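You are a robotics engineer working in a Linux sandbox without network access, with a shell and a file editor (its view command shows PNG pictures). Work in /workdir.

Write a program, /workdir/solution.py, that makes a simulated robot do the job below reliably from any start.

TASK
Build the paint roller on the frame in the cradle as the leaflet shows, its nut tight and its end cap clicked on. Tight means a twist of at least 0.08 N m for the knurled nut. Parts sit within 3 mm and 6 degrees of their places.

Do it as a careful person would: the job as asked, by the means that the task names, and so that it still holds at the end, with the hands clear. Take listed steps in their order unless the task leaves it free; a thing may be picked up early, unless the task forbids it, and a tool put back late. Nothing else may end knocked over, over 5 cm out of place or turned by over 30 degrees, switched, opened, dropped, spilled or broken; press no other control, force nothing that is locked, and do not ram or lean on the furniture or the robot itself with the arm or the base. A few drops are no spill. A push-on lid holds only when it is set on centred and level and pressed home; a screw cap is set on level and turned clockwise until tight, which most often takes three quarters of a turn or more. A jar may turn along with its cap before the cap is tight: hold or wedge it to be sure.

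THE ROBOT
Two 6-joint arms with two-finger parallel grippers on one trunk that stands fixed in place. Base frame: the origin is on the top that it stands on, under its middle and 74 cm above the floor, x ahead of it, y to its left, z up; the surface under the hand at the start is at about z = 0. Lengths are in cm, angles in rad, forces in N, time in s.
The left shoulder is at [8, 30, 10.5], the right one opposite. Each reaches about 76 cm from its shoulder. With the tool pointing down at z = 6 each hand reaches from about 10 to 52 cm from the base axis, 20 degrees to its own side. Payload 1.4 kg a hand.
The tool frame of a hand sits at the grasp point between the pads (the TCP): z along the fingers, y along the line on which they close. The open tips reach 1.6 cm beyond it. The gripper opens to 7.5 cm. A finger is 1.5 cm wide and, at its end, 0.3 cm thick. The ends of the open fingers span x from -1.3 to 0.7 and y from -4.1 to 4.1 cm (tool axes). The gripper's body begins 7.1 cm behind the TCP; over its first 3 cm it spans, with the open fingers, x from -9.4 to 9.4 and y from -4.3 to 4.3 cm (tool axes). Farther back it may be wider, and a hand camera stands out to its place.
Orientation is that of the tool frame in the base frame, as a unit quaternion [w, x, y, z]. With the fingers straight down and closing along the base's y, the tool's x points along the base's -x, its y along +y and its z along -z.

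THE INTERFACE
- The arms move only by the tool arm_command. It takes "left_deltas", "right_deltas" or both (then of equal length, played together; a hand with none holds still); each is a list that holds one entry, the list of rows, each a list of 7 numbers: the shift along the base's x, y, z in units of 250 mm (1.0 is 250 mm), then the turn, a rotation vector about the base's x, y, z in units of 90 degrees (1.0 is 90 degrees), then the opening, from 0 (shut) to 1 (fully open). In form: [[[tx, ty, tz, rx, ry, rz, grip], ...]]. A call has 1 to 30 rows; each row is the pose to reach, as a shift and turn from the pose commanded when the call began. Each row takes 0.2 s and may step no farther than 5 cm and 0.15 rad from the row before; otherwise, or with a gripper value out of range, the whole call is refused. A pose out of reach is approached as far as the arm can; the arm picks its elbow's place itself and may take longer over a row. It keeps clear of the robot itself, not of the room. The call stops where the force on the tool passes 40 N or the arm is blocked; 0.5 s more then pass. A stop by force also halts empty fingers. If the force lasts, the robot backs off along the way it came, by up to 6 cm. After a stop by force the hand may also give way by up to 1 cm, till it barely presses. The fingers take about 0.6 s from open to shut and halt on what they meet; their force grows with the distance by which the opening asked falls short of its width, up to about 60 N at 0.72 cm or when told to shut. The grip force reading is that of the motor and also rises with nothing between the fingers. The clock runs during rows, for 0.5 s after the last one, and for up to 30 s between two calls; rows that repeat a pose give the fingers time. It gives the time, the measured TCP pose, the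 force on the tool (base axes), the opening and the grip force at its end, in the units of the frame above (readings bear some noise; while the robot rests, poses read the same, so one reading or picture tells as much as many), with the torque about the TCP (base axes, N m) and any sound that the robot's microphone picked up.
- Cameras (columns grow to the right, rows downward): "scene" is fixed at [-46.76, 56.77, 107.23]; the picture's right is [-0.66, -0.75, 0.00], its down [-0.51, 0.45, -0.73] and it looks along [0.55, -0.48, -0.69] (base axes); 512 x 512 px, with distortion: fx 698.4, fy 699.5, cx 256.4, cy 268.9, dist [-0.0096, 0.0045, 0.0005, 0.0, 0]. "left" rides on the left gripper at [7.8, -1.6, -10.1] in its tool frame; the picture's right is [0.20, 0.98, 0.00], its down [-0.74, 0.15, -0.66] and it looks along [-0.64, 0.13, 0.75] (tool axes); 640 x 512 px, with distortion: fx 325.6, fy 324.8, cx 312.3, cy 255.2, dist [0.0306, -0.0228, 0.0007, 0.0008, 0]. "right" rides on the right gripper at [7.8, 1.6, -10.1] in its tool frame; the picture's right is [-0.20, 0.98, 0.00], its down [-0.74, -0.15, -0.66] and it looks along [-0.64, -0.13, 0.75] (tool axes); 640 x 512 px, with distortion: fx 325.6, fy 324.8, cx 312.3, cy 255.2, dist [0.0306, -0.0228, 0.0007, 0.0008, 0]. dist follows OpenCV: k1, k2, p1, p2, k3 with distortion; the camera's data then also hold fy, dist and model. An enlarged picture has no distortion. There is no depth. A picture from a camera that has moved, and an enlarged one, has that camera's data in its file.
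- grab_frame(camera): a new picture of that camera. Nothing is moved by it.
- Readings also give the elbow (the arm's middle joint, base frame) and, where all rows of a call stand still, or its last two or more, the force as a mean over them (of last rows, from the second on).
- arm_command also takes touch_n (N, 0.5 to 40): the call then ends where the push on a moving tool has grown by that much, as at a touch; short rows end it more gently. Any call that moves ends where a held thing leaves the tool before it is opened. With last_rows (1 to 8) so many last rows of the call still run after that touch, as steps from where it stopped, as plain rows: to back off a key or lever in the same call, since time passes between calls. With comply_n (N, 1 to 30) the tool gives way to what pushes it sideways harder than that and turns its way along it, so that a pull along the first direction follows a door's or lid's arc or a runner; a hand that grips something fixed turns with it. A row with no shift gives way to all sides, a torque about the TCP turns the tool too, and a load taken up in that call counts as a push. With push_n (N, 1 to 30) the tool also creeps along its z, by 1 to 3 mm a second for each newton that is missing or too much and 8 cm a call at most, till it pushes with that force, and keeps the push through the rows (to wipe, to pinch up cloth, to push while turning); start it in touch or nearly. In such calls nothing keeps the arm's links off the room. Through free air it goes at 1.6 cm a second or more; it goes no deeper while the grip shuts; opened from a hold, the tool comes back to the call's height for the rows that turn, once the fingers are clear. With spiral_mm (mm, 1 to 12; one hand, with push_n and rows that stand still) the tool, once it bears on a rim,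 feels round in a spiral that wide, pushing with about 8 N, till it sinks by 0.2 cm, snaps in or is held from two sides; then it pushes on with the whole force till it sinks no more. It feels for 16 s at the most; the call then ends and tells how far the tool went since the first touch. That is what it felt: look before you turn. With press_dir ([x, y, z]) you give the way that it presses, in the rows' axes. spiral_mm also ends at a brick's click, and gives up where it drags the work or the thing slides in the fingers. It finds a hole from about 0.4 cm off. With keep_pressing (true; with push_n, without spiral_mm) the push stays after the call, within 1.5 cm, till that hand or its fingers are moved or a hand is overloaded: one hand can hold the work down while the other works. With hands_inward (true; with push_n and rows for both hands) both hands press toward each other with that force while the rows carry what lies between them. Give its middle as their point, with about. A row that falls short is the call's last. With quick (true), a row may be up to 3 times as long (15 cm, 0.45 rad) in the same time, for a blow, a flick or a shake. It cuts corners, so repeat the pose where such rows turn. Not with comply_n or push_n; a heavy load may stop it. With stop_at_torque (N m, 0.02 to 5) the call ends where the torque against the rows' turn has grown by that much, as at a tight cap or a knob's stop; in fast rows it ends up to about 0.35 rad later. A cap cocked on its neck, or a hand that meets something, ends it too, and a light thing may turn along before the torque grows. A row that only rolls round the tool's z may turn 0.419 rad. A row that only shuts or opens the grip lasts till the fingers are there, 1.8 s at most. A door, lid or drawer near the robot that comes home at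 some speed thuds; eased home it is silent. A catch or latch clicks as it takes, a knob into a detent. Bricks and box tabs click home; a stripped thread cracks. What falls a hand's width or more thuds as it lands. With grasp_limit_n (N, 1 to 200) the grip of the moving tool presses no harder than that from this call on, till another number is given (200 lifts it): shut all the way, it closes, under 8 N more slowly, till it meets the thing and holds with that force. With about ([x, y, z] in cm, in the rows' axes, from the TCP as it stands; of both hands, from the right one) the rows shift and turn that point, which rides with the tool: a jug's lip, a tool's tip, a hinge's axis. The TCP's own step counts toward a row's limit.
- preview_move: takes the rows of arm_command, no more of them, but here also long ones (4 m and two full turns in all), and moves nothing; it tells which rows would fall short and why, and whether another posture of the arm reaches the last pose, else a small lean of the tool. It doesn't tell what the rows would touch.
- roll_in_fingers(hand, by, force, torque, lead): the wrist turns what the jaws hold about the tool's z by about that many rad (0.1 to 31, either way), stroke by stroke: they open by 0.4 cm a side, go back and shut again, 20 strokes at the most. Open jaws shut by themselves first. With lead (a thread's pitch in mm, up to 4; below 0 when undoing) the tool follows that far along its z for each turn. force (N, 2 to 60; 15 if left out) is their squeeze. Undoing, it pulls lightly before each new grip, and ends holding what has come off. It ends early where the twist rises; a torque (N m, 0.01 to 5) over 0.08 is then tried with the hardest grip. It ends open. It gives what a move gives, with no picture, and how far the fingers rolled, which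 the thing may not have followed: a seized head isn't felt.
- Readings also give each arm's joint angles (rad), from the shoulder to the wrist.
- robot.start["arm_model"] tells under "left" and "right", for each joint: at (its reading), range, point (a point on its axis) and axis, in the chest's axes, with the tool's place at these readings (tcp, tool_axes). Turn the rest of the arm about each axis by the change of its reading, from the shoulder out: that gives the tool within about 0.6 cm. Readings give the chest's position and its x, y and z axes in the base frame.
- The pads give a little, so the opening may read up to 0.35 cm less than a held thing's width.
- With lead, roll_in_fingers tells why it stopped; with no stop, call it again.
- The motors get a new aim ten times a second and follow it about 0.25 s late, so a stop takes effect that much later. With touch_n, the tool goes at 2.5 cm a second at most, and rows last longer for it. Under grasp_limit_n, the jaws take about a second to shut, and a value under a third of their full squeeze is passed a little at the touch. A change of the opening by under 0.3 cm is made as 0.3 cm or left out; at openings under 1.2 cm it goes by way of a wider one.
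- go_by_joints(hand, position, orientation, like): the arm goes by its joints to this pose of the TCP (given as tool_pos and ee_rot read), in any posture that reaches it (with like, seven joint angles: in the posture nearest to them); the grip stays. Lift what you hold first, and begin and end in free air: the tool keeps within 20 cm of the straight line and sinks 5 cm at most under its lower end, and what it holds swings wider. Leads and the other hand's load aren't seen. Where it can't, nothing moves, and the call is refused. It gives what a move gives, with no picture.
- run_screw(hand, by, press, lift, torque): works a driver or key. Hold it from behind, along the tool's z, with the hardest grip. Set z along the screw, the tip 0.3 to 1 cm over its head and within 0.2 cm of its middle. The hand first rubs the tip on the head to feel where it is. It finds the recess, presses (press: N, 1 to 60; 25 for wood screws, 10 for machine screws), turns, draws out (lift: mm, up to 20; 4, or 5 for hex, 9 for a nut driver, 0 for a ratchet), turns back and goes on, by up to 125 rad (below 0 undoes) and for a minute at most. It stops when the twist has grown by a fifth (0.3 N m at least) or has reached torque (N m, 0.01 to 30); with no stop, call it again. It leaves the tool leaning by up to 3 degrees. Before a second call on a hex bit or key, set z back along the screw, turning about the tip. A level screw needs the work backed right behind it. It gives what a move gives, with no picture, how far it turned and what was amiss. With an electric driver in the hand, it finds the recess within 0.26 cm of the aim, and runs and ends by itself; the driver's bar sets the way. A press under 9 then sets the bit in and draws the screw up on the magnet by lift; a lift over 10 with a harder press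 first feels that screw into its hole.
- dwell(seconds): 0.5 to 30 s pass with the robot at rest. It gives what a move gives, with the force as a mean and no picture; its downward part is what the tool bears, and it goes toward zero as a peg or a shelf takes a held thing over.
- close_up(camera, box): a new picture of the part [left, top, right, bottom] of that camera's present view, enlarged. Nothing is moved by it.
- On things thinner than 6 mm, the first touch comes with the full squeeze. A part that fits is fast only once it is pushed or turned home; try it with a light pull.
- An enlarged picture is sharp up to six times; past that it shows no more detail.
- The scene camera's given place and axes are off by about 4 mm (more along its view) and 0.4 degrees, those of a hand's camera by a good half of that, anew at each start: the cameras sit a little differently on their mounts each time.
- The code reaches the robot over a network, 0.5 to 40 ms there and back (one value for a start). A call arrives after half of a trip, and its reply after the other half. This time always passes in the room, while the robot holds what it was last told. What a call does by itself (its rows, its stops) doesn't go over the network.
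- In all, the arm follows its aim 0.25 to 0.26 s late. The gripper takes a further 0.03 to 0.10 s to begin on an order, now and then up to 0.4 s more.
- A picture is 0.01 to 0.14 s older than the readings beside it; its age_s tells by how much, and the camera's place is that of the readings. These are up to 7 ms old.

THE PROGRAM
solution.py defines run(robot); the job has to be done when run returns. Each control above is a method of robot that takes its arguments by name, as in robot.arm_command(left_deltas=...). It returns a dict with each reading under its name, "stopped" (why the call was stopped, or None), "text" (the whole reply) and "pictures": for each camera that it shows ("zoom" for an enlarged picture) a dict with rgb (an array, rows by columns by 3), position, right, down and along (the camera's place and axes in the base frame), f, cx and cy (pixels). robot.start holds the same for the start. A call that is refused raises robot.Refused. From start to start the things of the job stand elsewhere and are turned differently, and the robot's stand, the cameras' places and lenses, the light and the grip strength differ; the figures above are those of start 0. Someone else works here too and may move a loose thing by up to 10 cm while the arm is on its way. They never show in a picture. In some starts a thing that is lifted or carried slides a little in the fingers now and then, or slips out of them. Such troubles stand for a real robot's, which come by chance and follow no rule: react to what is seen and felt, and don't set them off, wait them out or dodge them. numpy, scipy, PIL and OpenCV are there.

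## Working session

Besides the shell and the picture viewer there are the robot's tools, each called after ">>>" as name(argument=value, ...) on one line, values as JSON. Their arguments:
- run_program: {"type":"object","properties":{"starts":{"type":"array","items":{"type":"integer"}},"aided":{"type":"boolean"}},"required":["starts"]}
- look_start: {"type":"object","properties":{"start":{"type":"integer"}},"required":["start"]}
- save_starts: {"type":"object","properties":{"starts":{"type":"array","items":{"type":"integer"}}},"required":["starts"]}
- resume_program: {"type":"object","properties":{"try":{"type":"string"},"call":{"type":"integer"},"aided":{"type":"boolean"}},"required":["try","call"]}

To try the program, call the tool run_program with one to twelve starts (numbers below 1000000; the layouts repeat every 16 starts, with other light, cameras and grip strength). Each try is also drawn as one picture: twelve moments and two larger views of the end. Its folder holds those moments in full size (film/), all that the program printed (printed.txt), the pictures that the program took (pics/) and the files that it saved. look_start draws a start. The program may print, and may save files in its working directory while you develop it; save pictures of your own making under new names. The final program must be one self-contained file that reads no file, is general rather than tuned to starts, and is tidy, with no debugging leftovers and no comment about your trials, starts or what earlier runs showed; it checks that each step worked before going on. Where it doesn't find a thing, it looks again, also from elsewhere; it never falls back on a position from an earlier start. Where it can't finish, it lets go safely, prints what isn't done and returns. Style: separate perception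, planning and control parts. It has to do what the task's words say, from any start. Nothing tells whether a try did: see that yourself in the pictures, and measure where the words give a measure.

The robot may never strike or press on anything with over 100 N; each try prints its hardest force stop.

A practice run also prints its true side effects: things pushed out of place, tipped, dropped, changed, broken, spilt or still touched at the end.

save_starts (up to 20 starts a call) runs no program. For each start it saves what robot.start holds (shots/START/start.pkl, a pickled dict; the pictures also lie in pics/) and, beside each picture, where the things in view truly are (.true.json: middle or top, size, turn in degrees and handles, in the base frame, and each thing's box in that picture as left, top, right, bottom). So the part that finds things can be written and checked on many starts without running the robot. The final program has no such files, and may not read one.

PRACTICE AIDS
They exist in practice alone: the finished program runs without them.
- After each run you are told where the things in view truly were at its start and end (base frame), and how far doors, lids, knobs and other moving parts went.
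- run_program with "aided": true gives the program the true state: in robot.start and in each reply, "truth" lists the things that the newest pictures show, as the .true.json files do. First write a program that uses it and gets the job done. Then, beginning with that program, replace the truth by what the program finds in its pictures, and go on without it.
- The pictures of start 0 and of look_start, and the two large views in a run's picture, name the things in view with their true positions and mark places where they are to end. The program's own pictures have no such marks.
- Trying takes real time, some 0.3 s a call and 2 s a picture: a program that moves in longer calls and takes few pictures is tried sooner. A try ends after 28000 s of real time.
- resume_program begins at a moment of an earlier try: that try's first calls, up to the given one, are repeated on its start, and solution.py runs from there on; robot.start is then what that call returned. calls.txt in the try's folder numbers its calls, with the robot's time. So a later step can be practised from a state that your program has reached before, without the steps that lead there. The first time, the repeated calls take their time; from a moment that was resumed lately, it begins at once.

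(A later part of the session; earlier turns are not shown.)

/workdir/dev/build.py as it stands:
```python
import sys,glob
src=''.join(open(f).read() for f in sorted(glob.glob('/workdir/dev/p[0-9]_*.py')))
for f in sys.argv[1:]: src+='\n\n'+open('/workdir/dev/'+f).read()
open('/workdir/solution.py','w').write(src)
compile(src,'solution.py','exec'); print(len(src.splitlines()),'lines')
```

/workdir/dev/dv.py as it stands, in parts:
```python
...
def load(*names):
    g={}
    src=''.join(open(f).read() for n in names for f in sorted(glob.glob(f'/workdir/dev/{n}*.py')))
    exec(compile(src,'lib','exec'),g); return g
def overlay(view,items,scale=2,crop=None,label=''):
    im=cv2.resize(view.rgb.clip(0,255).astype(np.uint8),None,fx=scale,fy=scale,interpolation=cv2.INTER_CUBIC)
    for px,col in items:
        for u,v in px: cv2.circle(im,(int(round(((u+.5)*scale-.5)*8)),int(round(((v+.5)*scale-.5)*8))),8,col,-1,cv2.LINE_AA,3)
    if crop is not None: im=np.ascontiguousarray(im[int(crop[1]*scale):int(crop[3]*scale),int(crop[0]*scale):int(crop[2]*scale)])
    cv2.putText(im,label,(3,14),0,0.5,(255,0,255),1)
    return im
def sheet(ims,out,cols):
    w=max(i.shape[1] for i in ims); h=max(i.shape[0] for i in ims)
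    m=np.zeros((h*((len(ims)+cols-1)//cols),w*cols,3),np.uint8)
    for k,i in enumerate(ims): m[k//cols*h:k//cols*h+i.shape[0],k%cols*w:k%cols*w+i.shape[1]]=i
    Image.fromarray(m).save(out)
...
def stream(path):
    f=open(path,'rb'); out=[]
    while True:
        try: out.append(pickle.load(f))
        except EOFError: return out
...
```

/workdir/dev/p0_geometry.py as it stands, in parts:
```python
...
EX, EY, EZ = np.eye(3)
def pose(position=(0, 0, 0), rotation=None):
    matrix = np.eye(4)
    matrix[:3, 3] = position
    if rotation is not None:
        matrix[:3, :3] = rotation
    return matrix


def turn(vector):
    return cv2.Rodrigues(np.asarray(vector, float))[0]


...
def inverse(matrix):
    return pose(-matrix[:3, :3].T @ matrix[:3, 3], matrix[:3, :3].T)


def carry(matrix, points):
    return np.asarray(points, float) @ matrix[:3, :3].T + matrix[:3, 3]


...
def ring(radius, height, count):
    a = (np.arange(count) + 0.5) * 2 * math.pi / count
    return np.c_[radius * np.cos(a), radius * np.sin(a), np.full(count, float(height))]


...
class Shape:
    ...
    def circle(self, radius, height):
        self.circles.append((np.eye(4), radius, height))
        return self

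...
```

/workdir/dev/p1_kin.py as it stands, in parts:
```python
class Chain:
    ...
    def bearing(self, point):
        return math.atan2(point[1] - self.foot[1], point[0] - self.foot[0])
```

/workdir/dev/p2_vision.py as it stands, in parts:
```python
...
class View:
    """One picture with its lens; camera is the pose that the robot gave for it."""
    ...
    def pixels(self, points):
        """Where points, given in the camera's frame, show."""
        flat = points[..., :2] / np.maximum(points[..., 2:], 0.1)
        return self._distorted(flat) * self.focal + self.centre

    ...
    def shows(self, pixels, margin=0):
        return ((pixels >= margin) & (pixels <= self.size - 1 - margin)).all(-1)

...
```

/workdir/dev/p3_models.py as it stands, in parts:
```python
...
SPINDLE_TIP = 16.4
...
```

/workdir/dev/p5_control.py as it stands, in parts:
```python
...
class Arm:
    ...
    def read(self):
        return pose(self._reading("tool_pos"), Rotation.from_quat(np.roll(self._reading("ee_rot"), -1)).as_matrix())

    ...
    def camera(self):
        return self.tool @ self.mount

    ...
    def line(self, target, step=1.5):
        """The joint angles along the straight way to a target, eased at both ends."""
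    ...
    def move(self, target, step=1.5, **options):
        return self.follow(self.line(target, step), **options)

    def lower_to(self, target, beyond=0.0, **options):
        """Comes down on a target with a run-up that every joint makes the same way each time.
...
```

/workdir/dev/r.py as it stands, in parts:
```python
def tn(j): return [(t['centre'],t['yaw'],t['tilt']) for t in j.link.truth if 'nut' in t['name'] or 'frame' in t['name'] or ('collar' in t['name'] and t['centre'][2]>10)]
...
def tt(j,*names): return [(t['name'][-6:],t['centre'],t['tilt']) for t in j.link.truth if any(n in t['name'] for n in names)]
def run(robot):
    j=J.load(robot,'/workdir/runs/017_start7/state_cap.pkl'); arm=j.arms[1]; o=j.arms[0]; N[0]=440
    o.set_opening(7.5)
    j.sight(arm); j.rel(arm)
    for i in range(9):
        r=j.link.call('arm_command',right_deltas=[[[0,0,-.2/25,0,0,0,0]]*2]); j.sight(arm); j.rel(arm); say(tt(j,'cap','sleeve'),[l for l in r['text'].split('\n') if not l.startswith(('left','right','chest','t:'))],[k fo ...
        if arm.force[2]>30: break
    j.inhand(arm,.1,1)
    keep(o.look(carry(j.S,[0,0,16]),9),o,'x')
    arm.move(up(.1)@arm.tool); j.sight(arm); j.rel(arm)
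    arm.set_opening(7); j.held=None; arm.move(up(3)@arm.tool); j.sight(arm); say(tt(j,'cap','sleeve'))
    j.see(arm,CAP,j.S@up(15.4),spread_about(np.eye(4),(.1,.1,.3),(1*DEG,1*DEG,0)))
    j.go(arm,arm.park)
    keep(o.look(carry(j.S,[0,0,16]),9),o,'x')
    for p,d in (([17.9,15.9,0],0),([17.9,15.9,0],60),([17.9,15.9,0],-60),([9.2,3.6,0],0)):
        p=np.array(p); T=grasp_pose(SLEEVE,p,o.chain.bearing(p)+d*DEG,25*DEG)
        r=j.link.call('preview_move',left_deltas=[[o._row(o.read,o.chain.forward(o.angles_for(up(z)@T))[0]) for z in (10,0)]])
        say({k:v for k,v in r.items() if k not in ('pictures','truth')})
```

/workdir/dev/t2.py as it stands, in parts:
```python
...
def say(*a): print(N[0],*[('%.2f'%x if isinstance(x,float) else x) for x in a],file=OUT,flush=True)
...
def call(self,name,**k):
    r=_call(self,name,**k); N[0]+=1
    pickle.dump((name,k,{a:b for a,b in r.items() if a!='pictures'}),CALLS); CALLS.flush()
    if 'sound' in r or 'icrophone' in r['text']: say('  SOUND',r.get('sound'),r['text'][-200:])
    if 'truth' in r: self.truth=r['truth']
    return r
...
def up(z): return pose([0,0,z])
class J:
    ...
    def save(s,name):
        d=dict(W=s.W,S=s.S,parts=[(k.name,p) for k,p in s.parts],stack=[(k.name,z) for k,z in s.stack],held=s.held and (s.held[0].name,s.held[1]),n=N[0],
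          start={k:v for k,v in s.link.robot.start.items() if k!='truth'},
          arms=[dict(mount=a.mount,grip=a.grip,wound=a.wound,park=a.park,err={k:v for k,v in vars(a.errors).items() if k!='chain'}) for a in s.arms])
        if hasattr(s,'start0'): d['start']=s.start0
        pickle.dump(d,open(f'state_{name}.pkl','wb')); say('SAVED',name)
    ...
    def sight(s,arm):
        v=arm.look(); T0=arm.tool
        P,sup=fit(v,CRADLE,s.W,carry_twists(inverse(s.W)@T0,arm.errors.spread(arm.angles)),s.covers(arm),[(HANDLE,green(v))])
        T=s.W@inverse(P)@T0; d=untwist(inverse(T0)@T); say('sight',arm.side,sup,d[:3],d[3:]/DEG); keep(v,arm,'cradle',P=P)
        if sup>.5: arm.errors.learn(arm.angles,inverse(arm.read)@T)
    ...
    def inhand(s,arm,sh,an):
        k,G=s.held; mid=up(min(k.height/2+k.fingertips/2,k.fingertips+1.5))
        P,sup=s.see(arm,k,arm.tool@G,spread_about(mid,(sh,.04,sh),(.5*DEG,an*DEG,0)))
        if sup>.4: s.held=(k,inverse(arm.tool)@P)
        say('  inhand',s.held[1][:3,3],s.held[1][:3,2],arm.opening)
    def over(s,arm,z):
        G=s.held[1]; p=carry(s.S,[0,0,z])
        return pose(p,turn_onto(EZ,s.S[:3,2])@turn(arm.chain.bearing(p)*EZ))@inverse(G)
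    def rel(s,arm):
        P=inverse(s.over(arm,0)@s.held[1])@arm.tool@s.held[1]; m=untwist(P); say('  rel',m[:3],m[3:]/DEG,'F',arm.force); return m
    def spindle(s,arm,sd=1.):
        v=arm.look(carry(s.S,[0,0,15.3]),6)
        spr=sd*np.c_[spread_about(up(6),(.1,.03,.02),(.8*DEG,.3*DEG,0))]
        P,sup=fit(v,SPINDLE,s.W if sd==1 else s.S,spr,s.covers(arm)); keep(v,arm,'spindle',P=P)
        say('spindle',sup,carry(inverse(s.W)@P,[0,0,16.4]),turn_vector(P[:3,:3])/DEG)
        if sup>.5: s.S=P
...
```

>>> resume_program(try="017_start7", call=440, aided=true)

```text
start 7: the program ran to its end; ended at 725 s after 36 calls; force stops 0; side effects: none; picture: runs/018_start7/film.png
truly, at the start (base frame, cm): spindle collar middle [38.5, -17.6, 0.5], turned -133.0 degrees; spindle collar middle [40.1, 10.5, 0.5], turned -13.0 degrees; flanged roller hub middle [13.8, 5.9, 0.9], turned -9.0 degrees; roller cage middle [19.9, -11.2, 2.4], turned -117.0 degrees; plain roller hub middle [39.6, -10.9, 0.7], turned -58.0 degrees; roller sleeve middle [17.9, 15.9, 5.1], turned 11.0 degrees; knurled nut middle [28.2, -11.7, 0.6], turned -8.0 degrees; roller end cap middle [29.1, -22.4, 0.6], turned 113.0 degrees; folded teal t-shirt middle [33.7, 42.5, 3.1], turned -89.0 degrees; folded teal t-shirt middle [34.0, 42.9, 1.0], turned -91.0 degrees; roller frame middle [36.2, 1.0, 9.3], turned 0.0 degrees; leaflet middle [63.4, 2.4, 13.3], turned -96.0 degrees
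truly, at the end (base frame, cm): spindle collar middle [25.0, 0.8, 13.3], turned -57.0 degrees; flanged roller hub middle [25.0, 0.9, 5.7], turned 20.0 degrees; roller cage middle [25.0, 0.9, 9.0], turned -104.0 degrees; plain roller hub middle [25.0, 0.8, 12.1], turned 13.0 degrees; roller sleeve middle [25.0, 0.8, 10.3], turned 12.0 degrees; knurled nut middle [25.0, 0.7, 14.5], turned 12.0 degrees; roller end cap middle [25.0, 0.7, 16.1], turned 155.0 degrees; folded teal t-shirt middle [33.7, 42.5, 3.1], turned -89.0 degrees; folded teal t-shirt middle [34.0, 42.9, 1.0], turned -91.0 degrees; roller frame middle [36.3, 1.0, 9.3], turned 1.0 degrees
```

```bash
cd /workdir; grep -v sight $(ls -d runs/* | tail -1)/out.txt | cut -c1-520
```

```text
442   rel [-0.14  0.04 15.93] [ 0.11  0.2  -0.38] F [2.2 2.6 2.4]
444   rel [-0.13  0.05 15.89] [ 0.06 -0.15 -0.37] F [1.2 1.7 5.4]
444 [('sleeve', [25.0, 0.8, 10.3], 1), ('nd cap', [25.0, 0.7, 16.2], 1)] [] ['stopped', 'text', 't', 'truth', 'pictures']
446   rel [-0.12  0.05 15.9 ] [ 0.06 -0.26 -0.36] F [1.3 0.8 7.6]
446 [('sleeve', [25.0, 0.8, 10.3], 1), ('nd cap', [25.0, 0.8, 16.2], 1)] [] ['stopped', 'text', 't', 'truth', 'pictures']
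448   rel [-0.13  0.05 15.87] [ 0.05 -0.77 -0.36] F [0.4 1.  9. ]
448 [('sleeve', [25.0, 0.8, 10.3], 1), ('nd cap', [25.0, 0.8, 16.2], 1)] [] ['stopped', 'text', 't', 'truth', 'pictures']
450   rel [-0.04  0.1  15.86] [ 0.03 -1.21 -0.4 ] F [-0.8 -0.1 13. ]
450 [('sleeve', [25.0, 0.9, 10.3], 1), ('nd cap', [25.0, 0.8, 16.2], 1)] [] ['stopped', 'text', 't', 'truth', 'pictures']
452   rel [ 0.26  0.25 15.75] [ 0.06 -2.04 -0.45] F [ 0.   0.1 14.9]
452 [('sleeve', [25.0, 1.1, 10.3], 1), ('nd cap', [25.0, 1.1, 16.2], 1)] [] ['stopped', 'text', 't', 'truth', 'pictures']
454   rel [ 0.38  0.33 15.57] [ 0.19 -2.45 -0.46] F [-2.8  0.3 15.7]
454 [('sleeve', [25.0, 1.2, 10.3], 1), ('nd cap', [25.0, 1.2, 16.1], 1)] ['heard: snap'] ['stopped', 'text', 't', 'heard', 'truth', 'pictures']
456   rel [ 0.42  0.36 15.5 ] [ 0.16 -2.64 -0.52] F [-3.1 -1.  19.2]
456 [('sleeve', [25.0, 1.2, 10.3], 1), ('nd cap', [25.0, 1.3, 16.1], 1)] [] ['stopped', 'text', 't', 'truth', 'pictures']
458   rel [ 0.46  0.38 15.45] [ 0.15 -3.04 -0.55] F [-3.7 -1.4 20.9]
458 [('sleeve', [25.0, 1.2, 10.3], 1), ('nd cap', [25.0, 1.3, 16.1], 1)] [] ['stopped', 'text', 't', 'truth', 'pictures']
460   rel [ 0.5   0.41 15.44] [ 0.16 -3.39 -0.6 ] F [-3.5 -2.8 22.5]
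460 [('sleeve', [25.0, 1.2, 10.3], 2), ('nd cap', [25.0, 1.4, 16.1], 1)] [] ['stopped', 'text', 't', 'truth', 'pictures']
461 see end cap 0.56 [-0.04  0.01  0.11] [-1.08  4.59 -0.  ]
461   inhand [0.23 0.03 1.74] [-0.35  0.02 -0.94] 4.48
464   rel [ 0.44  0.43 15.59] [-0.79  1.3  -0.59] F [-2.  -2.6 22.5]
467 [('sleeve', [25.0, 0.8, 10.3], 1), ('nd cap', [25.0, 0.7, 16.1], 1)]
468 see end cap 0.65 [-0.02  0.11  0.39] [ 0.5  -0.42 -0.  ]
471 go right 19 None margin 5.49 [ 0.15 -0.09  0.07] [-0.42  0.25  0.46]
473 {'stopped': None, 'text': "left hand would fall short: row 2 (row 2: the arm would meet the robot's body; short by 4.0 cm and 0.0 rad; no clear posture reaches the last pose from here; it does with the tool turned by [0.209, 0.157, 0.0] rad about the base axes)", 'left hand would fall short': "row 2 (row 2: the arm would meet the robot's body; short by 4.0 cm and 0.0 rad; no clear posture reaches the last pose from here; it does with the tool turned by [0.209, 0.157, 0.0] rad about the base axes)"}
474 {'stopped': None, 'text': 'every row is in reach', 'every row is in reach': ''}
475 {'stopped': None, 'text': 'every row is in reach', 'every row is in reach': ''}
476 {'stopped': None, 'text': 'every row is in reach', 'every row is in reach': ''}
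```

```bash
cd /workdir
python3 - <<'E'
import sys; sys.path.insert(0,'dev')
from dv import *
c=stream('runs/011_start7/calls.pkl')
for n in (41,68,71,84,97,105):
    print(n,[(t['name'][:8],t['centre'],t['foot_top_z'],t['size']) for t in c[n-1][2]['truth'] if 'frame' in t['name'] or 'flange' in t['name']])
print(json.load(open('shots/7/pics/000_scene.true.json')) if 0 else '')
d=json.load(open('shots/7/pics/000_scene.true.json')); print(type(d)); 
for t in (d if isinstance(d,list) else d['things']): print(t)
E
```

```text
41 [('flanged ', [13.8, 5.9, 0.9], [0.0, 1.8], [4.8, 4.8, 1.8]), ('roller f', [36.2, 1.0, 9.3], [2.1, 16.4], [23.6, 2.6, 14.2])]
68 [('flanged ', [24.9, 1.0, 17.7], [16.7, 18.7], [4.8, 4.8, 1.8]), ('roller f', [36.2, 0.9, 9.3], [2.1, 16.5], [23.6, 2.6, 14.2])]
71 [('flanged ', [24.8, 0.9, 17.1], [16.2, 18.1], [4.8, 4.8, 1.8]), ('roller f', [36.2, 0.9, 9.3], [2.1, 16.5], [23.6, 2.6, 14.2])]
84 [('flanged ', [24.8, 0.8, 17.1], [16.2, 18.1], [4.8, 4.8, 1.8]), ('roller f', [36.2, 0.9, 9.3], [2.1, 16.5], [23.6, 2.6, 14.2])]
97 [('flanged ', [25.0, 0.7, 16.6], [15.6, 17.5], [4.8, 4.8, 1.8]), ('roller f', [36.2, 1.0, 9.3], [2.1, 16.4], [23.6, 2.6, 14.2])]
105 [('flanged ', [24.9, 0.9, 5.8], [4.8, 6.7], [4.8, 4.8, 1.8]), ('roller f', [36.1, 0.9, 9.3], [2.1, 16.4], [23.6, 2.6, 14.2])]

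<class 'dict'>
{'name': 'spindle collar', 'centre': [38.5, -17.6, 0.5], 'size': [1.8, 1.8, 0.9], 'yaw': -133.0, 'tilt': 0, 'foot_top_z': [0.0, 0.9], 'box': [336, 194, 346, 203]}
{'name': 'spindle collar', 'centre': [40.1, 10.5, 0.5], 'size': [1.8, 1.8, 0.9], 'yaw': -13.0, 'tilt': 0, 'foot_top_z': [0.0, 0.9], 'box': [202, 185, 211, 194]}
{'name': 'flanged roller hub', 'centre': [13.8, 5.9, 0.9], 'size': [4.8, 4.8, 1.8], 'yaw': -9.0, 'tilt': 0, 'foot_top_z': [0.0, 1.8], 'box': [214, 303, 238, 328]}
{'name': 'roller cage', 'centre': [19.9, -11.2, 2.4], 'size': [3.6, 3.6, 4.8], 'yaw': -117.0, 'tilt': 0, 'foot_top_z': [0.0, 4.8], 'box': [302, 275, 322, 296]}
{'name': 'plain roller hub', 'centre': [39.6, -10.9, 0.7], 'size': [3.7, 3.7, 1.4], 'yaw': -58.0, 'tilt': 0, 'foot_top_z': [0.0, 1.4], 'box': [300, 184, 318, 202]}
{'name': 'roller sleeve', 'centre': [17.9, 15.9, 5.1], 'size': [5.6, 5.6, 10.2], 'yaw': 11.0, 'tilt': 0, 'foot_top_z': [0.0, 10.2], 'box': [155, 274, 191, 309]}
{'name': 'knurled nut', 'centre': [28.2, -11.7, 0.6], 'size': [2.5, 2.5, 1.1], 'yaw': -8.0, 'tilt': 0, 'foot_top_z': [0.0, 1.1], 'box': [307, 240, 320, 253]}
{'name': 'roller end cap', 'centre': [29.1, -22.4, 0.6], 'size': [4.6, 4.6, 1.2], 'yaw': 113.0, 'tilt': 0, 'foot_top_z': [0.0, 1.2], 'box': [353, 232, 376, 255]}
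{'name': 'folded teal t-shirt', 'centre': [33.7, 42.5, 3.1], 'size': [18.9, 22.9, 2.1], 'yaw': -89.0, 'tilt': 0, 'foot_top_z': [1.8, 4.3], 'box': [2, 168, 94, 271]}
{'name': 'folded teal t-shirt', 'centre': [34.0, 42.9, 1.0], 'size': [18.9, 22.9, 2.1], 'yaw': -91.0, 'tilt': 0, 'foot_top_z': [-0.2, 2.2], 'box': [88, 178, 97, 227]}
{'name': 'roller frame', 'centre': [36.2, 1.0, 9.3], 'size': [23.6, 2.6, 14.2], 'yaw': 0.0, 'tilt': 0, 'foot_top_z': [2.1, 16.4], 'box': [245, 135, 259, 260]}
{'name': 'leaflet', 'centre': [63.4, 2.4, 13.3], 'size': [42.0, 19.3, 26.5], 'yaw': -96.0, 'tilt': 0, 'foot_top_z': [0.0, 26.5], 'box': [129, 0, 370, 138]}
```

```bash
cd /workdir; ls runs/011_start7/*.pkl; grep SAVED runs/011_start7/out.txt; python3 - <<'E'
s=open('dev/r.py').read()
a=s.index('def run')
s=s[:a]+'''def run(robot):
    j=J.load(robot,'/workdir/runs/011_start7/state_nut.pkl'); arm=j.arms[1]; o=j.arms[0]
    for dx,dy in ((.3,0),(-.3,0),(0,.3),(0,-.3)):
        T=j.over(arm,SPINDLE_TIP+.5); h=arm.chain.bearing(j.S[:3,3]); off=pose(turn(h*EZ)@[dx,dy,0])
        arm.lower_to(off@T); j.sight(arm)
        arm.lower_to(off@T,.7); j.sight(arm); j.rel(arm); say(tn(j))
        r=j.link.call('arm_command',right_deltas=[[[0,0,0,0,0,0,0]]*3],push_n=6,spiral_mm=5,press_dir=[0,0,-1])
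        j.sight(arm); j.inhand(arm,.1,2); j.rel(arm); say(tn(j),r['t'],[l for l in r['text'].split('\\n') if not l.startswith(('left','right_','chest','t:'))])
        arm.move(up(1.2)@arm.tool); arm.move(j.over(arm,SPINDLE_TIP+2)); j.sight(arm); j.spindle(arm); say(tn(j))
'''
open('dev/r.py','w').write(s)
E
python3 dev/build.py t2.py r.py
```

```text
runs/011_start7/calls.pkl
runs/011_start7/state_0.pkl
runs/011_start7/state_1.pkl
runs/011_start7/state_2.pkl
runs/011_start7/state_3.pkl
runs/011_start7/state_4.pkl
runs/011_start7/state_nut.pkl
runs/011_start7/views.pkl
49 SAVED 0
105 SAVED 1
138 SAVED 2
171 SAVED 3
203 SAVED 4
224 SAVED nut
947 lines
```

>>> resume_program(try="011_start7", call=224, aided=true)

```text
start 7: the program ran to its end; ended at 401 s after 44 calls; force stops 0; side effects: roller nut is still touched; picture: runs/019_start7/film.png
truly, at the start (base frame, cm): spindle collar middle [38.5, -17.6, 0.5], turned -133.0 degrees; spindle collar middle [40.1, 10.5, 0.5], turned -13.0 degrees; flanged roller hub middle [13.8, 5.9, 0.9], turned -9.0 degrees; roller cage middle [19.9, -11.2, 2.4], turned -117.0 degrees; plain roller hub middle [39.6, -10.9, 0.7], turned -58.0 degrees; roller sleeve middle [17.9, 15.9, 5.1], turned 11.0 degrees; knurled nut middle [28.2, -11.7, 0.6], turned -8.0 degrees; roller end cap middle [29.1, -22.4, 0.6], turned 113.0 degrees; folded teal t-shirt middle [33.7, 42.5, 3.1], turned -89.0 degrees; folded teal t-shirt middle [34.0, 42.9, 1.0], turned -91.0 degrees; roller frame middle [36.2, 1.0, 9.3], turned 0.0 degrees; leaflet middle [63.4, 2.4, 13.3], turned -96.0 degrees
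truly, at the end (base frame, cm): spindle collar middle [24.1, 0.6, 16.7], turned -64.0 degrees; flanged roller hub middle [23.9, 0.5, 9.2], turned 15.0 degrees; roller cage middle [24.0, 0.6, 12.5], turned -107.0 degrees; plain roller hub middle [24.0, 0.6, 15.6], turned 6.0 degrees; roller sleeve middle [17.9, 15.9, 5.1], turned 11.0 degrees; knurled nut middle [24.1, 0.7, 18.5], turned 13.0 degrees; roller end cap middle [29.1, -22.4, 0.6], turned 113.0 degrees; roller frame middle [35.1, 1.6, 12.4], turned 5.0 degrees; folded teal t-shirt middle [33.7, 42.5, 3.1], turned -89.0 degrees; folded teal t-shirt middle [34.0, 42.9, 1.0], turned -91.0 degrees; leaflet middle [63.4, 2.4, 13.3], turned -96.0 degrees
```

```bash
cd /workdir; grep -v sight $(ls -d runs/* | tail -1)/out.txt | cut -c1-420
```

```text
228   rel [ 0.21  0.1  16.51] [-0.18 -0.67 -0.41] F [1.5 1.1 7.3]
228 [([24.9, 0.9, 13.3], -70.0, 1), ([25.1, 1.2, 16.8], 12.0, 1), ([36.1, 1.0, 9.3], 0.0, 1)]
231 see nut 0.89 [-0.02 -0.    0.  ] [ 0.08  2.54 -0.  ]
231   inhand [0.21 0.04 1.8 ] [-0.32  0.   -0.95] 2.32
231   rel [-0.35  0.53 16.44] [-1.03 -0.59 -0.28] F [2.  1.3 6.3]
231 [([24.0, 0.8, 13.2], -70.0, 5), ([24.4, 0.9, 16.8], 12.0, 2), ([35.5, 1.0, 10.1], 1.0, 5)] 326.60 ["right joints allow a turn about the tool's z of: [1.92, -2.269]", 'the right tool went since the first touch: [-0.72, -0.34, -0.09]']
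235 spindle 0.94 [-0.13  0.07 16.4 ] [-0.35 -0.14 -0.  ]
235 [([24.8, 1.0, 13.3], -70.0, 0), ([24.6, 0.9, 18.8], 12.0, 0), ([36.0, 1.0, 9.3], 0.0, 0)]
239   rel [-0.24  0.01 16.16] [-0.11 -0.14  0.01] F [1.5 1.8 2. ]
239 [([24.8, 0.9, 13.3], -70.0, 1), ([24.8, 1.0, 16.5], 12.0, 1), ([36.0, 1.0, 9.3], 0.0, 1)]
242 see nut 0.76 [-0.04 -0.    0.06] [-0.44  2.89 -0.  ]
242   inhand [0.23 0.04 1.73] [-0.37  0.01 -0.93] 2.34
242   rel [ 0.01  0.46 14.64] [-1.73 -0.27 -0.45] F [-3.  -2.4  6.9]
242 [([24.7, 1.3, 13.3], -71.0, 3), ([24.6, 1.4, 15.0], 13.0, 3), ([36.0, 1.0, 9.6], -1.0, 3)] 354.80 ["right joints allow a turn about the tool's z of: [2.094, -2.269]", 'the right tool went since the first touch: [-0.24, 0.47, -0.13]']
246 spindle 0.27 [ 0.05 -0.03 16.4 ] [ 0.14  0.05 -0.  ]
246 [([24.3, 0.9, 16.8], -69.0, 1), ([24.3, 0.9, 18.6], 14.0, 1), ([35.5, 1.1, 12.5], 1.0, 1)]
250   rel [ 0.23  0.26 16.29] [-0.04 -0.59 -0.01] F [1.9 2.1 1.7]
250 [([24.8, 1.4, 14.8], -71.0, 3), ([24.8, 1.5, 16.6], 13.0, 3), ([35.9, 1.1, 10.5], -1.0, 3)]
253 see nut 0.83 [-0.05 -0.   -0.02] [0.47 2.57 0.01]
253   inhand [0.28 0.03 1.73] [-0.41 -0.   -0.91] 2.32
253   rel [ 0.04  0.18 14.68] [-1.08  0.75 -0.07] F [ 0.  -2.4 -0.9]
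253 [([24.9, 1.3, 13.3], -70.0, 1), ([24.8, 1.3, 15.1], 13.0, 1), ([36.1, 1.1, 9.3], -1.0, 1)] 369.60 ["right joints allow a turn about the tool's z of: [2.094, -2.094]", 'the right tool went since the first touch: [-0.02, -0.16, -1.33]', 'stopped in row 3 (right hand): it sank and bears again, or is held from two sides; the commanded pose is now the measured one']
257 spindle 0.17 [ 0.03 -0.04 16.4 ] [0.19 0.04 0.  ]
257 [([24.5, 1.2, 17.0], -70.0, 2), ([24.5, 1.2, 18.8], 14.0, 2), ([35.6, 1.1, 12.6], 0.0, 2)]
261   rel [ 0.1  -0.25 16.19] [ 0.04 -0.57  0.09] F [1.6 2.3 0.7]
261 [([25.2, 1.1, 14.7], -70.0, 2), ([25.2, 1.2, 16.5], 13.0, 1), ([36.3, 1.1, 10.4], 0.0, 2)]
264 see nut 0.83 [-0.05  0.    0.05] [-0.54  1.78 -0.  ]
264   inhand [0.31 0.04 1.67] [-0.44  0.01 -0.9 ] 2.34
264   rel [-0.55  0.51 14.64] [-2.31 -2.21  0.05] F [0.1 0.7 2. ]
264 [([24.4, 1.0, 13.3], -70.0, 4), ([24.2, 1.0, 15.0], 13.0, 4), ([35.8, 1.0, 9.9], 0.0, 4)] 397.90 ["right joints allow a turn about the tool's z of: [1.92, -2.269]", 'the right tool went since the first touch: [-0.83, -0.07, -0.21]']
268 spindle 0.33 [ 0.08 -0.05 16.4 ] [ 0.28  0.12 -0.  ]
268 [([24.1, 0.6, 16.7], -64.0, 1), ([24.1, 0.7, 18.5], 13.0, 1), ([35.1, 1.6, 12.4], 5.0, 1)]
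```

```bash
cd /workdir
cat > dev/m1.py <<'E'
import sys; sys.path.insert(0,'/workdir/dev')
from dv import *
L=load('p0','p1','p2','p3'); globals().update(L)
ims=[]
for s in range(16):
    st=pickle.load(open(f'/workdir/shots/{s}/start.pkl','rb')); v=View(st['pictures']['scene']); tr=json.load(open(f'/workdir/shots/{s}/pics/000_scene.true.json'))['things']
    print(s,v.camera[:3,3].round(0),' '.join('%s(%.0f,%.0f)'%(t['name'].split()[-1][:3] if 'flan' not in t['name'] else 'fla',*t['centre'][:2]) for t in tr if 'shirt' not in t['name']))
    px=lambda P:v.pixels(carry(inverse(v.camera),P))
    ims.append(overlay(v,[(px(ring(5,z,24)),c) for z,c in ((0,(0,255,255)),(5,(255,0,255)))],0.8,label=str(s)))
sheet(ims,'/tmp/a.png',4)
E
python3 dev/m1.py
```

```text
0 [-47.  57. 107.] col(20,16) col(37,7) fla(42,-11) cag(9,4) hub(10,-8) sle(27,21) nut(20,10) cap(24,-11) fra(36,1) lea(64,3)
1 [-22. -50.  81.] col(8,-4) col(39,13) fla(30,26) cag(25,9) hub(32,11) sle(16,23) nut(36,-14) cap(10,5) fra(36,1) lea(65,-1)
2 [-10.   5. 107.] col(20,-6) col(16,22) fla(37,-12) cag(32,10) hub(29,-7) sle(12,-6) nut(10,-17) cap(40,-26) lea(57,6) fra(31,1)
3 [  1.   6. 107.] col(17,-18) col(36,-27) fla(35,12) cag(27,11) hub(13,-8) sle(15,11) nut(43,-7) cap(33,-17) fra(36,1) lea(62,-4)
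4 [-38. -59. 112.] col(24,20) col(31,-30) fla(22,8) cag(45,15) hub(15,2) sle(30,11) nut(25,-16) cap(20,-28) fra(36,1) lea(64,-12)
5 [ 13.  19. 106.] col(36,22) col(25,-15) fla(14,5) cag(38,-8) hub(42,9) sle(23,25) nut(23,15) cap(41,-24) fra(36,1) lea(64,2)
6 [  6.   4. 101.] col(46,18) col(35,-9) fla(32,16) cag(26,26) hub(28,-21) sle(17,24) nut(42,-9) cap(15,5) fra(36,1) lea(64,-4)
7 [  6.   0. 108.] col(38,-18) col(40,10) fla(14,6) cag(20,-11) hub(40,-11) sle(18,16) nut(28,-12) cap(29,-22) fra(36,1) lea(63,2)
8 [-25. -40.  82.] col(27,-14) col(17,3) fla(29,13) cag(20,-12) hub(46,10) sle(42,23) nut(13,-12) cap(29,-30) fra(36,1) lea(62,-2)
9 [-32.  65. 104.] col(18,-2) col(39,-7) fla(36,18) cag(15,10) hub(25,15) sle(28,26) nut(37,-16) cap(9,-6) fra(36,1) lea(64,1)
10 [-15.  10. 129.] col(48,18) col(37,-11) fla(33,14) cag(21,14) hub(25,-20) sle(12,8) nut(39,-6) cap(13,-1) fra(36,1) lea(62,-0)
11 [  8.   0. 102.] col(24,17) col(37,-6) fla(36,17) cag(10,1) hub(23,-16) sle(45,16) nut(31,-8) cap(44,-18) fra(36,1) lea(63,5)
12 [-39. -53. 114.] col(31,27) col(34,-6) fla(14,-10) cag(22,16) hub(44,13) sle(14,8) nut(40,-8) cap(33,-29) fra(36,1) lea(61,-3)
13 [-16. -66. 111.] col(47,15) col(20,-6) fla(25,19) cag(15,4) sle(36,16) nut(45,-26) cap(24,-23) fra(36,1) lea(66,2)
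14 [-17.  44.  81.] col(24,13) col(27,-16) fla(28,20) cag(42,12) hub(27,-10) sle(18,20) nut(17,2) cap(37,-17) fra(36,1) lea(64,3)
15 [-2.  3. 97.] col(33,-17) col(20,14) fla(38,22) cag(33,-8) hub(39,-7) sle(41,12) nut(27,-16) cap(8,-12) fra(36,1) lea(66,-1)
```

View /tmp/a.png

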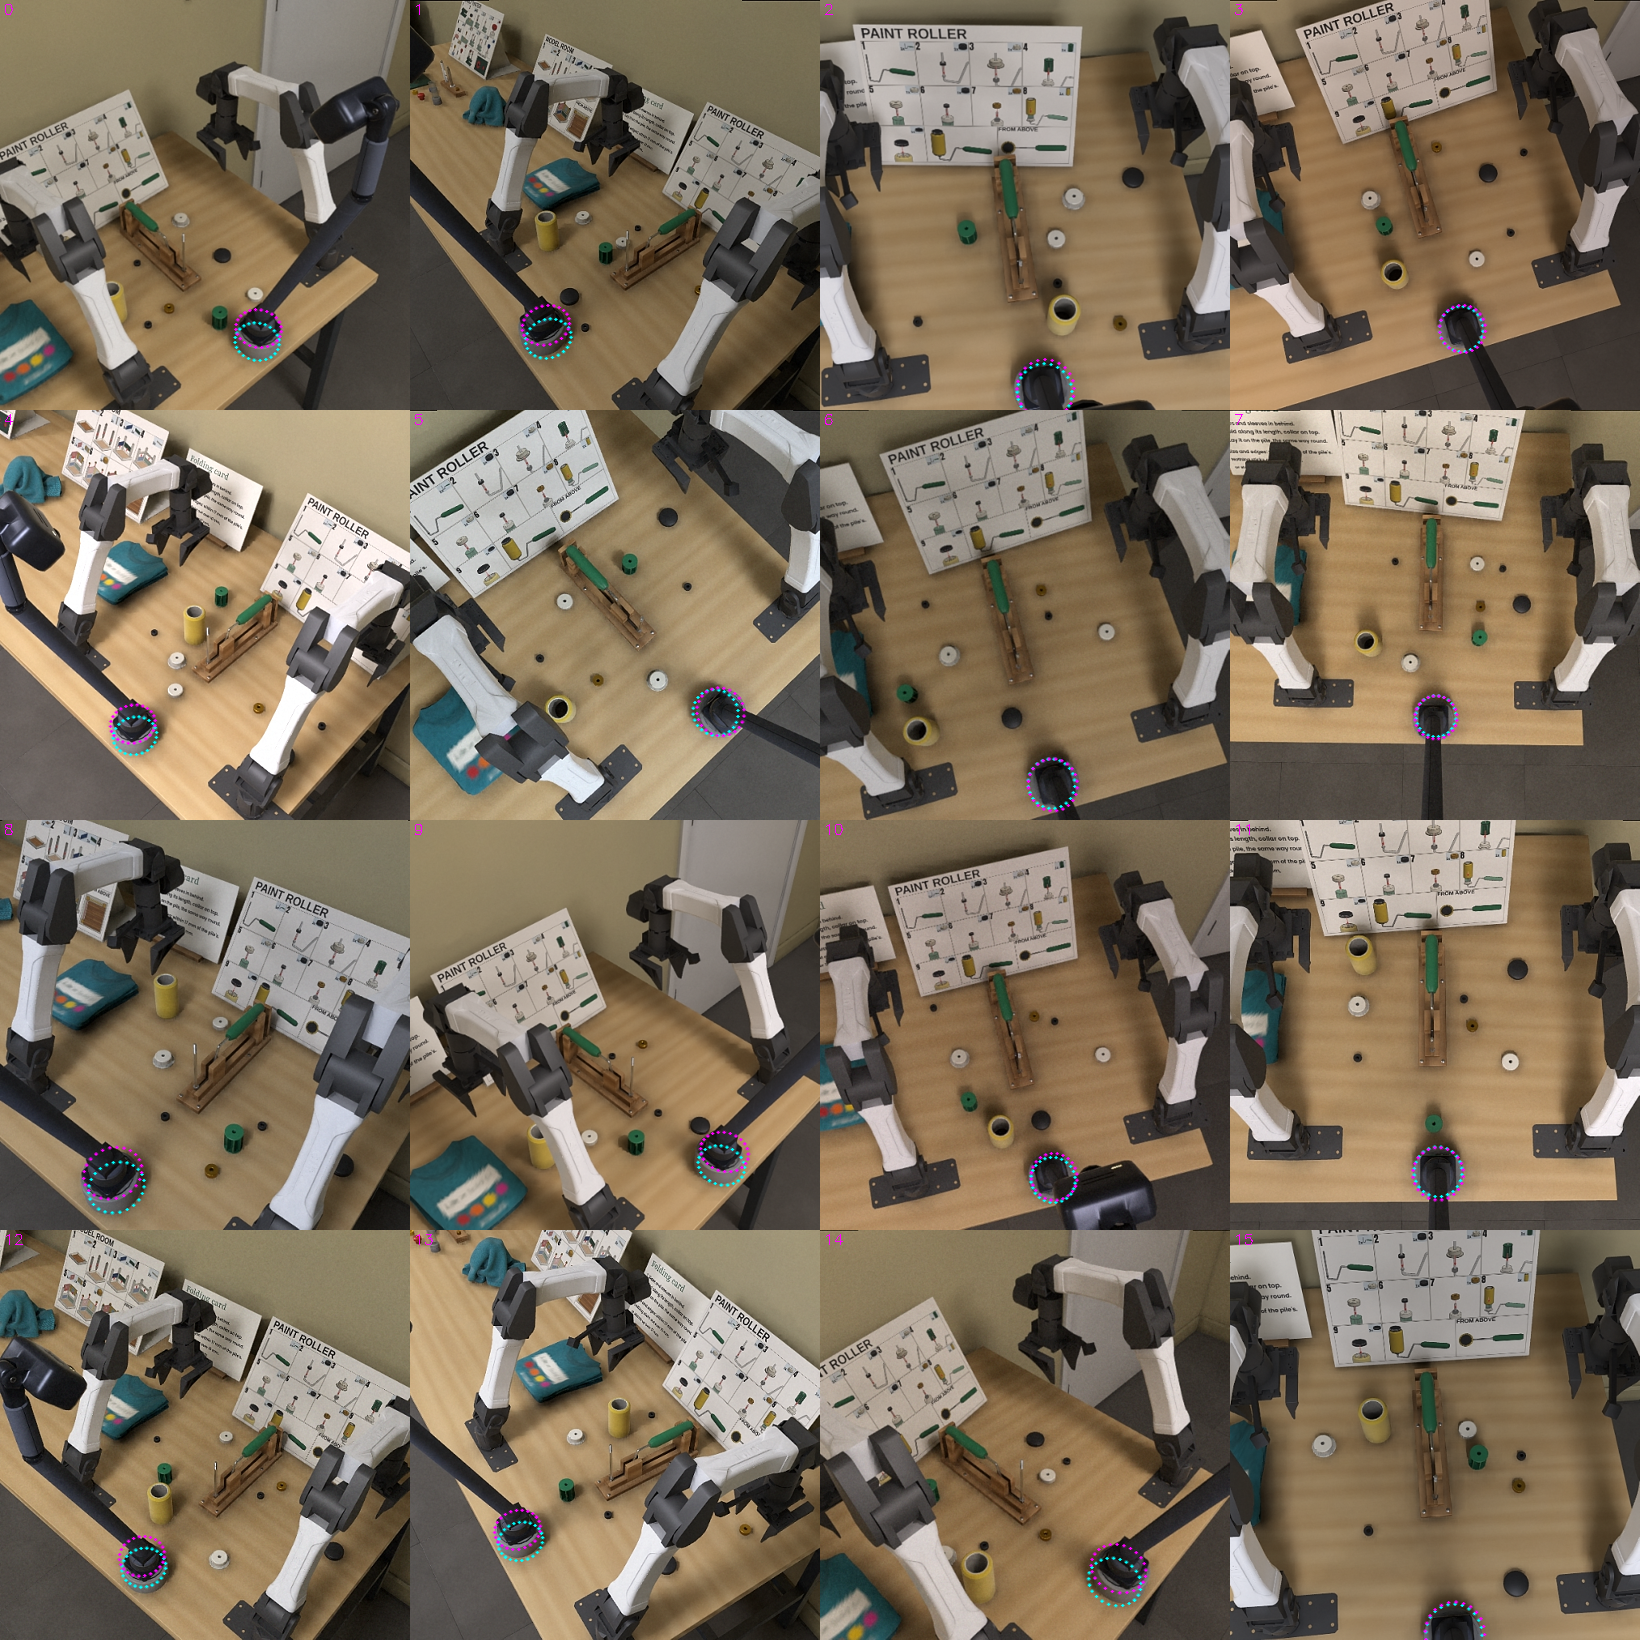

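```bash
cd /workdir; cat > dev/m1.py <<'E'
import sys; sys.path.insert(0,'/workdir/dev')
from dv import *
L=load('p0','p1','p2','p3'); globals().update(L)
ims=[]
for s in (8,14,4,0,7,13):
    st=pickle.load(open(f'/workdir/shots/{s}/start.pkl','rb')); v=View(st['pictures']['scene'])
    px=lambda P:v.pixels(carry(inverse(v.camera),P))
    c=px(np.array([0,0,9.])); c=np.clip(c,70,442)
    pole=np.vstack([ring(2.2,z,12)+[-(z-8)*.45,0,0] for z in (14,20,26)])
    ims.append(overlay(v,[(px(ring(4.8,z,24)),c) for z,c in ((0,(0,255,255)),(5,(255,0,255)))]+[(px(ring(3.5,10,24)),(0,255,0)),(px(pole),(255,255,0))],3.5,(c[0]-70,c[1]-70,c[0]+70,c[1]+70),label=str(s)))
sheet(ims,'/tmp/a.png',3)
E
python3 dev/m1.py
```

```text
(no output)
```

View /tmp/a.png

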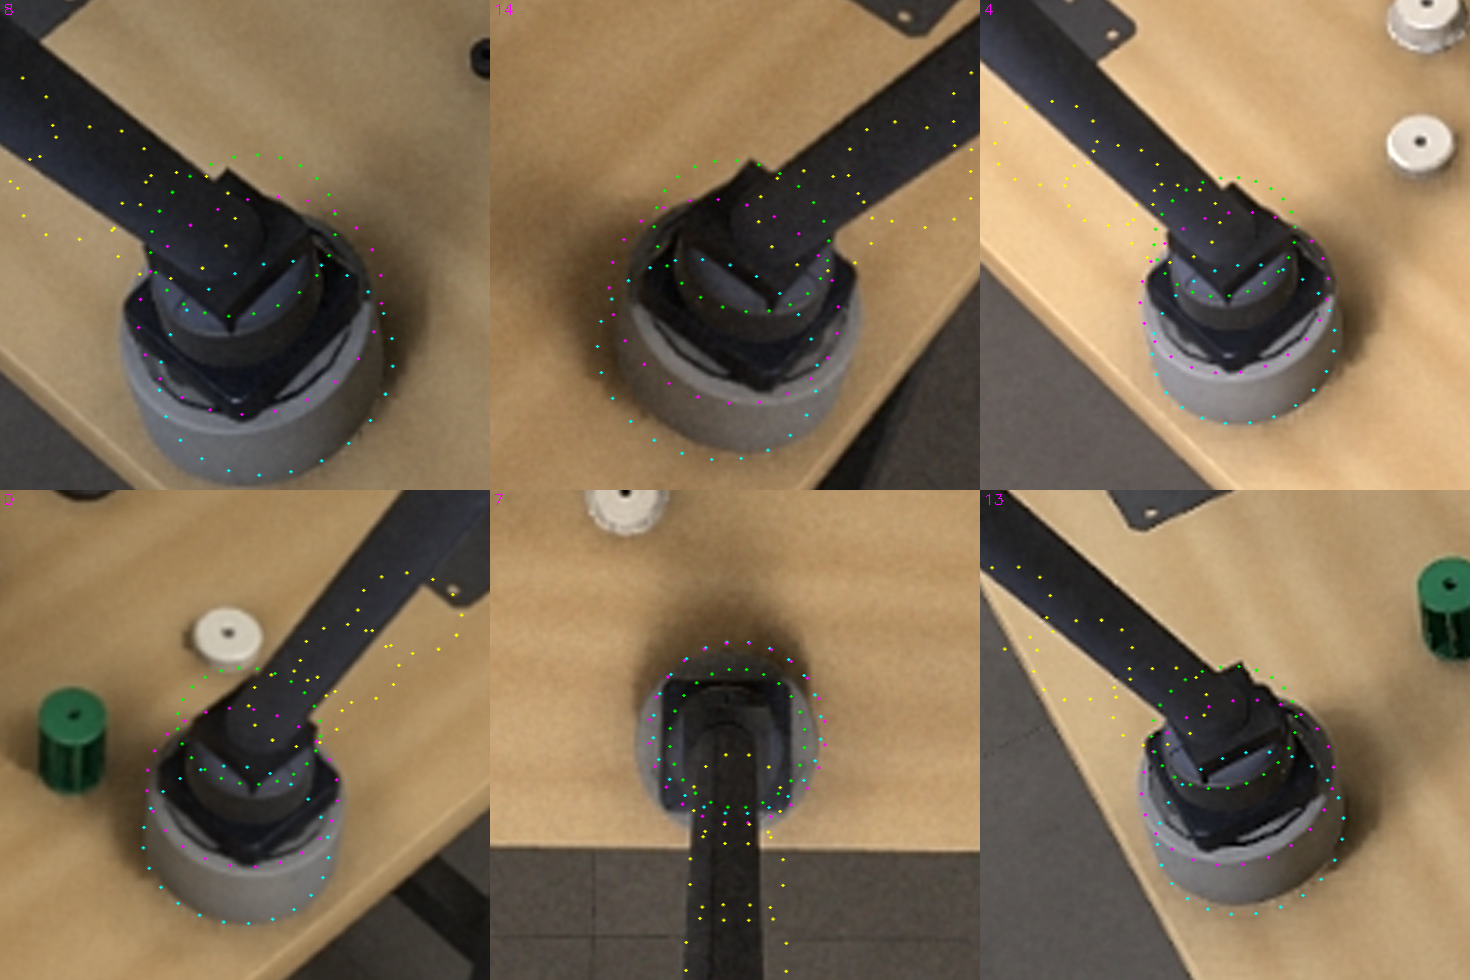

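```bash
cd /workdir
cat > dev/m2.py <<'E'
import sys; sys.path.insert(0,'/workdir/dev')
from dv import *
L=load('p0','p1','p2','p3'); globals().update(L)
grid=np.array([[x,y,0] for x in np.arange(10,48,1.5) for y in np.arange(-28,28,1.5)])
im=np.full((900,1500,3),255,np.uint8)
C={'collar':(0,0,0),'end cap':(90,90,90),'hub':(0,150,255),'cage':(0,200,0),'nut':(255,0,0),'sleeve':(220,200,0),'table':(255,150,255),'cradle':(120,60,0)}
def put(F,c):
    for w,k,l in F:
        cv2.circle(im,(int(500+w*300),int(250-k*300)),1,c,-1); cv2.circle(im,(int(1250+l*200),int(250-k*300)),1,c,-1)
for s in range(16):
    st=pickle.load(open(f'/workdir/shots/{s}/start.pkl','rb'))
    for cam in ('scene','left','right'):
        v=View(st['pictures'][cam]); tr=json.load(open(f'/workdir/shots/{s}/pics/000_{cam}.true.json'))['things']
        P=carry(inverse(v.camera),grid); px=v.pixels(P); px=px[v.shows(px)&(P[:,2]>3)]
        if cam!='scene': px=px[px[:,1]<230]
        T=v.read(v.smooth,px[None])[0]; t=np.median(T,0)
        if cam=='scene' or s<3: print(s,cam,t.round(),end='; ')
        def F(c):
            r,g,b=np.log((c+8)/(t+8)).T; return np.c_[r-g,b-g,g]
        put(F(T[::12]),C['table'])
        for th in tr:
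            k=[n for n in C if n in th['name']]
            if k:
                l,tp,r,b=th['box']; c=np.array([l+r,tp+b])/2; a=np.arange(8)*.785
                pts=c+np.c_[np.cos(a)*(r-l),np.sin(a)*(b-tp)]*.17
                put(F(v.read(v.smooth,pts[None])[0]),C[k[0]])
for x in np.arange(-1.5,.6,.5): cv2.line(im,(int(500+x*300),0),(int(500+x*300),900),(200,200,200)); cv2.putText(im,'%.1f'%x,(int(500+x*300),12),0,.4,(0,0,0))
for x in np.arange(-2,1.1,.5): cv2.line(im,(int(1250+x*200),0),(int(1250+x*200),900),(200,200,200)); cv2.putText(im,'%.1f'%x,(int(1250+x*200),12),0,.4,(0,0,0))
for y in np.arange(-2,.8,.25): cv2.line(im,(0,int(250-y*300)),(1500,int(250-y*300)),(220,220,220)); cv2.putText(im,'%.2f'%y,(0,int(250-y*300)),0,.4,(0,0,0))
Image.fromarray(im).save('/tmp/a.png')
E
python3 dev/m2.py
```

```text
0 scene [143. 117.  79.]; 0 left [150. 122.  84.]; Traceback (most recent call last):
  File "/workdir/dev/m2.py", line 24, in <module>
    l,tp,r,b=th['box']; c=np.array([l+r,tp+b])/2; a=np.arange(8)*.785
             ~~^^^^^^^
KeyError: 'box'
```

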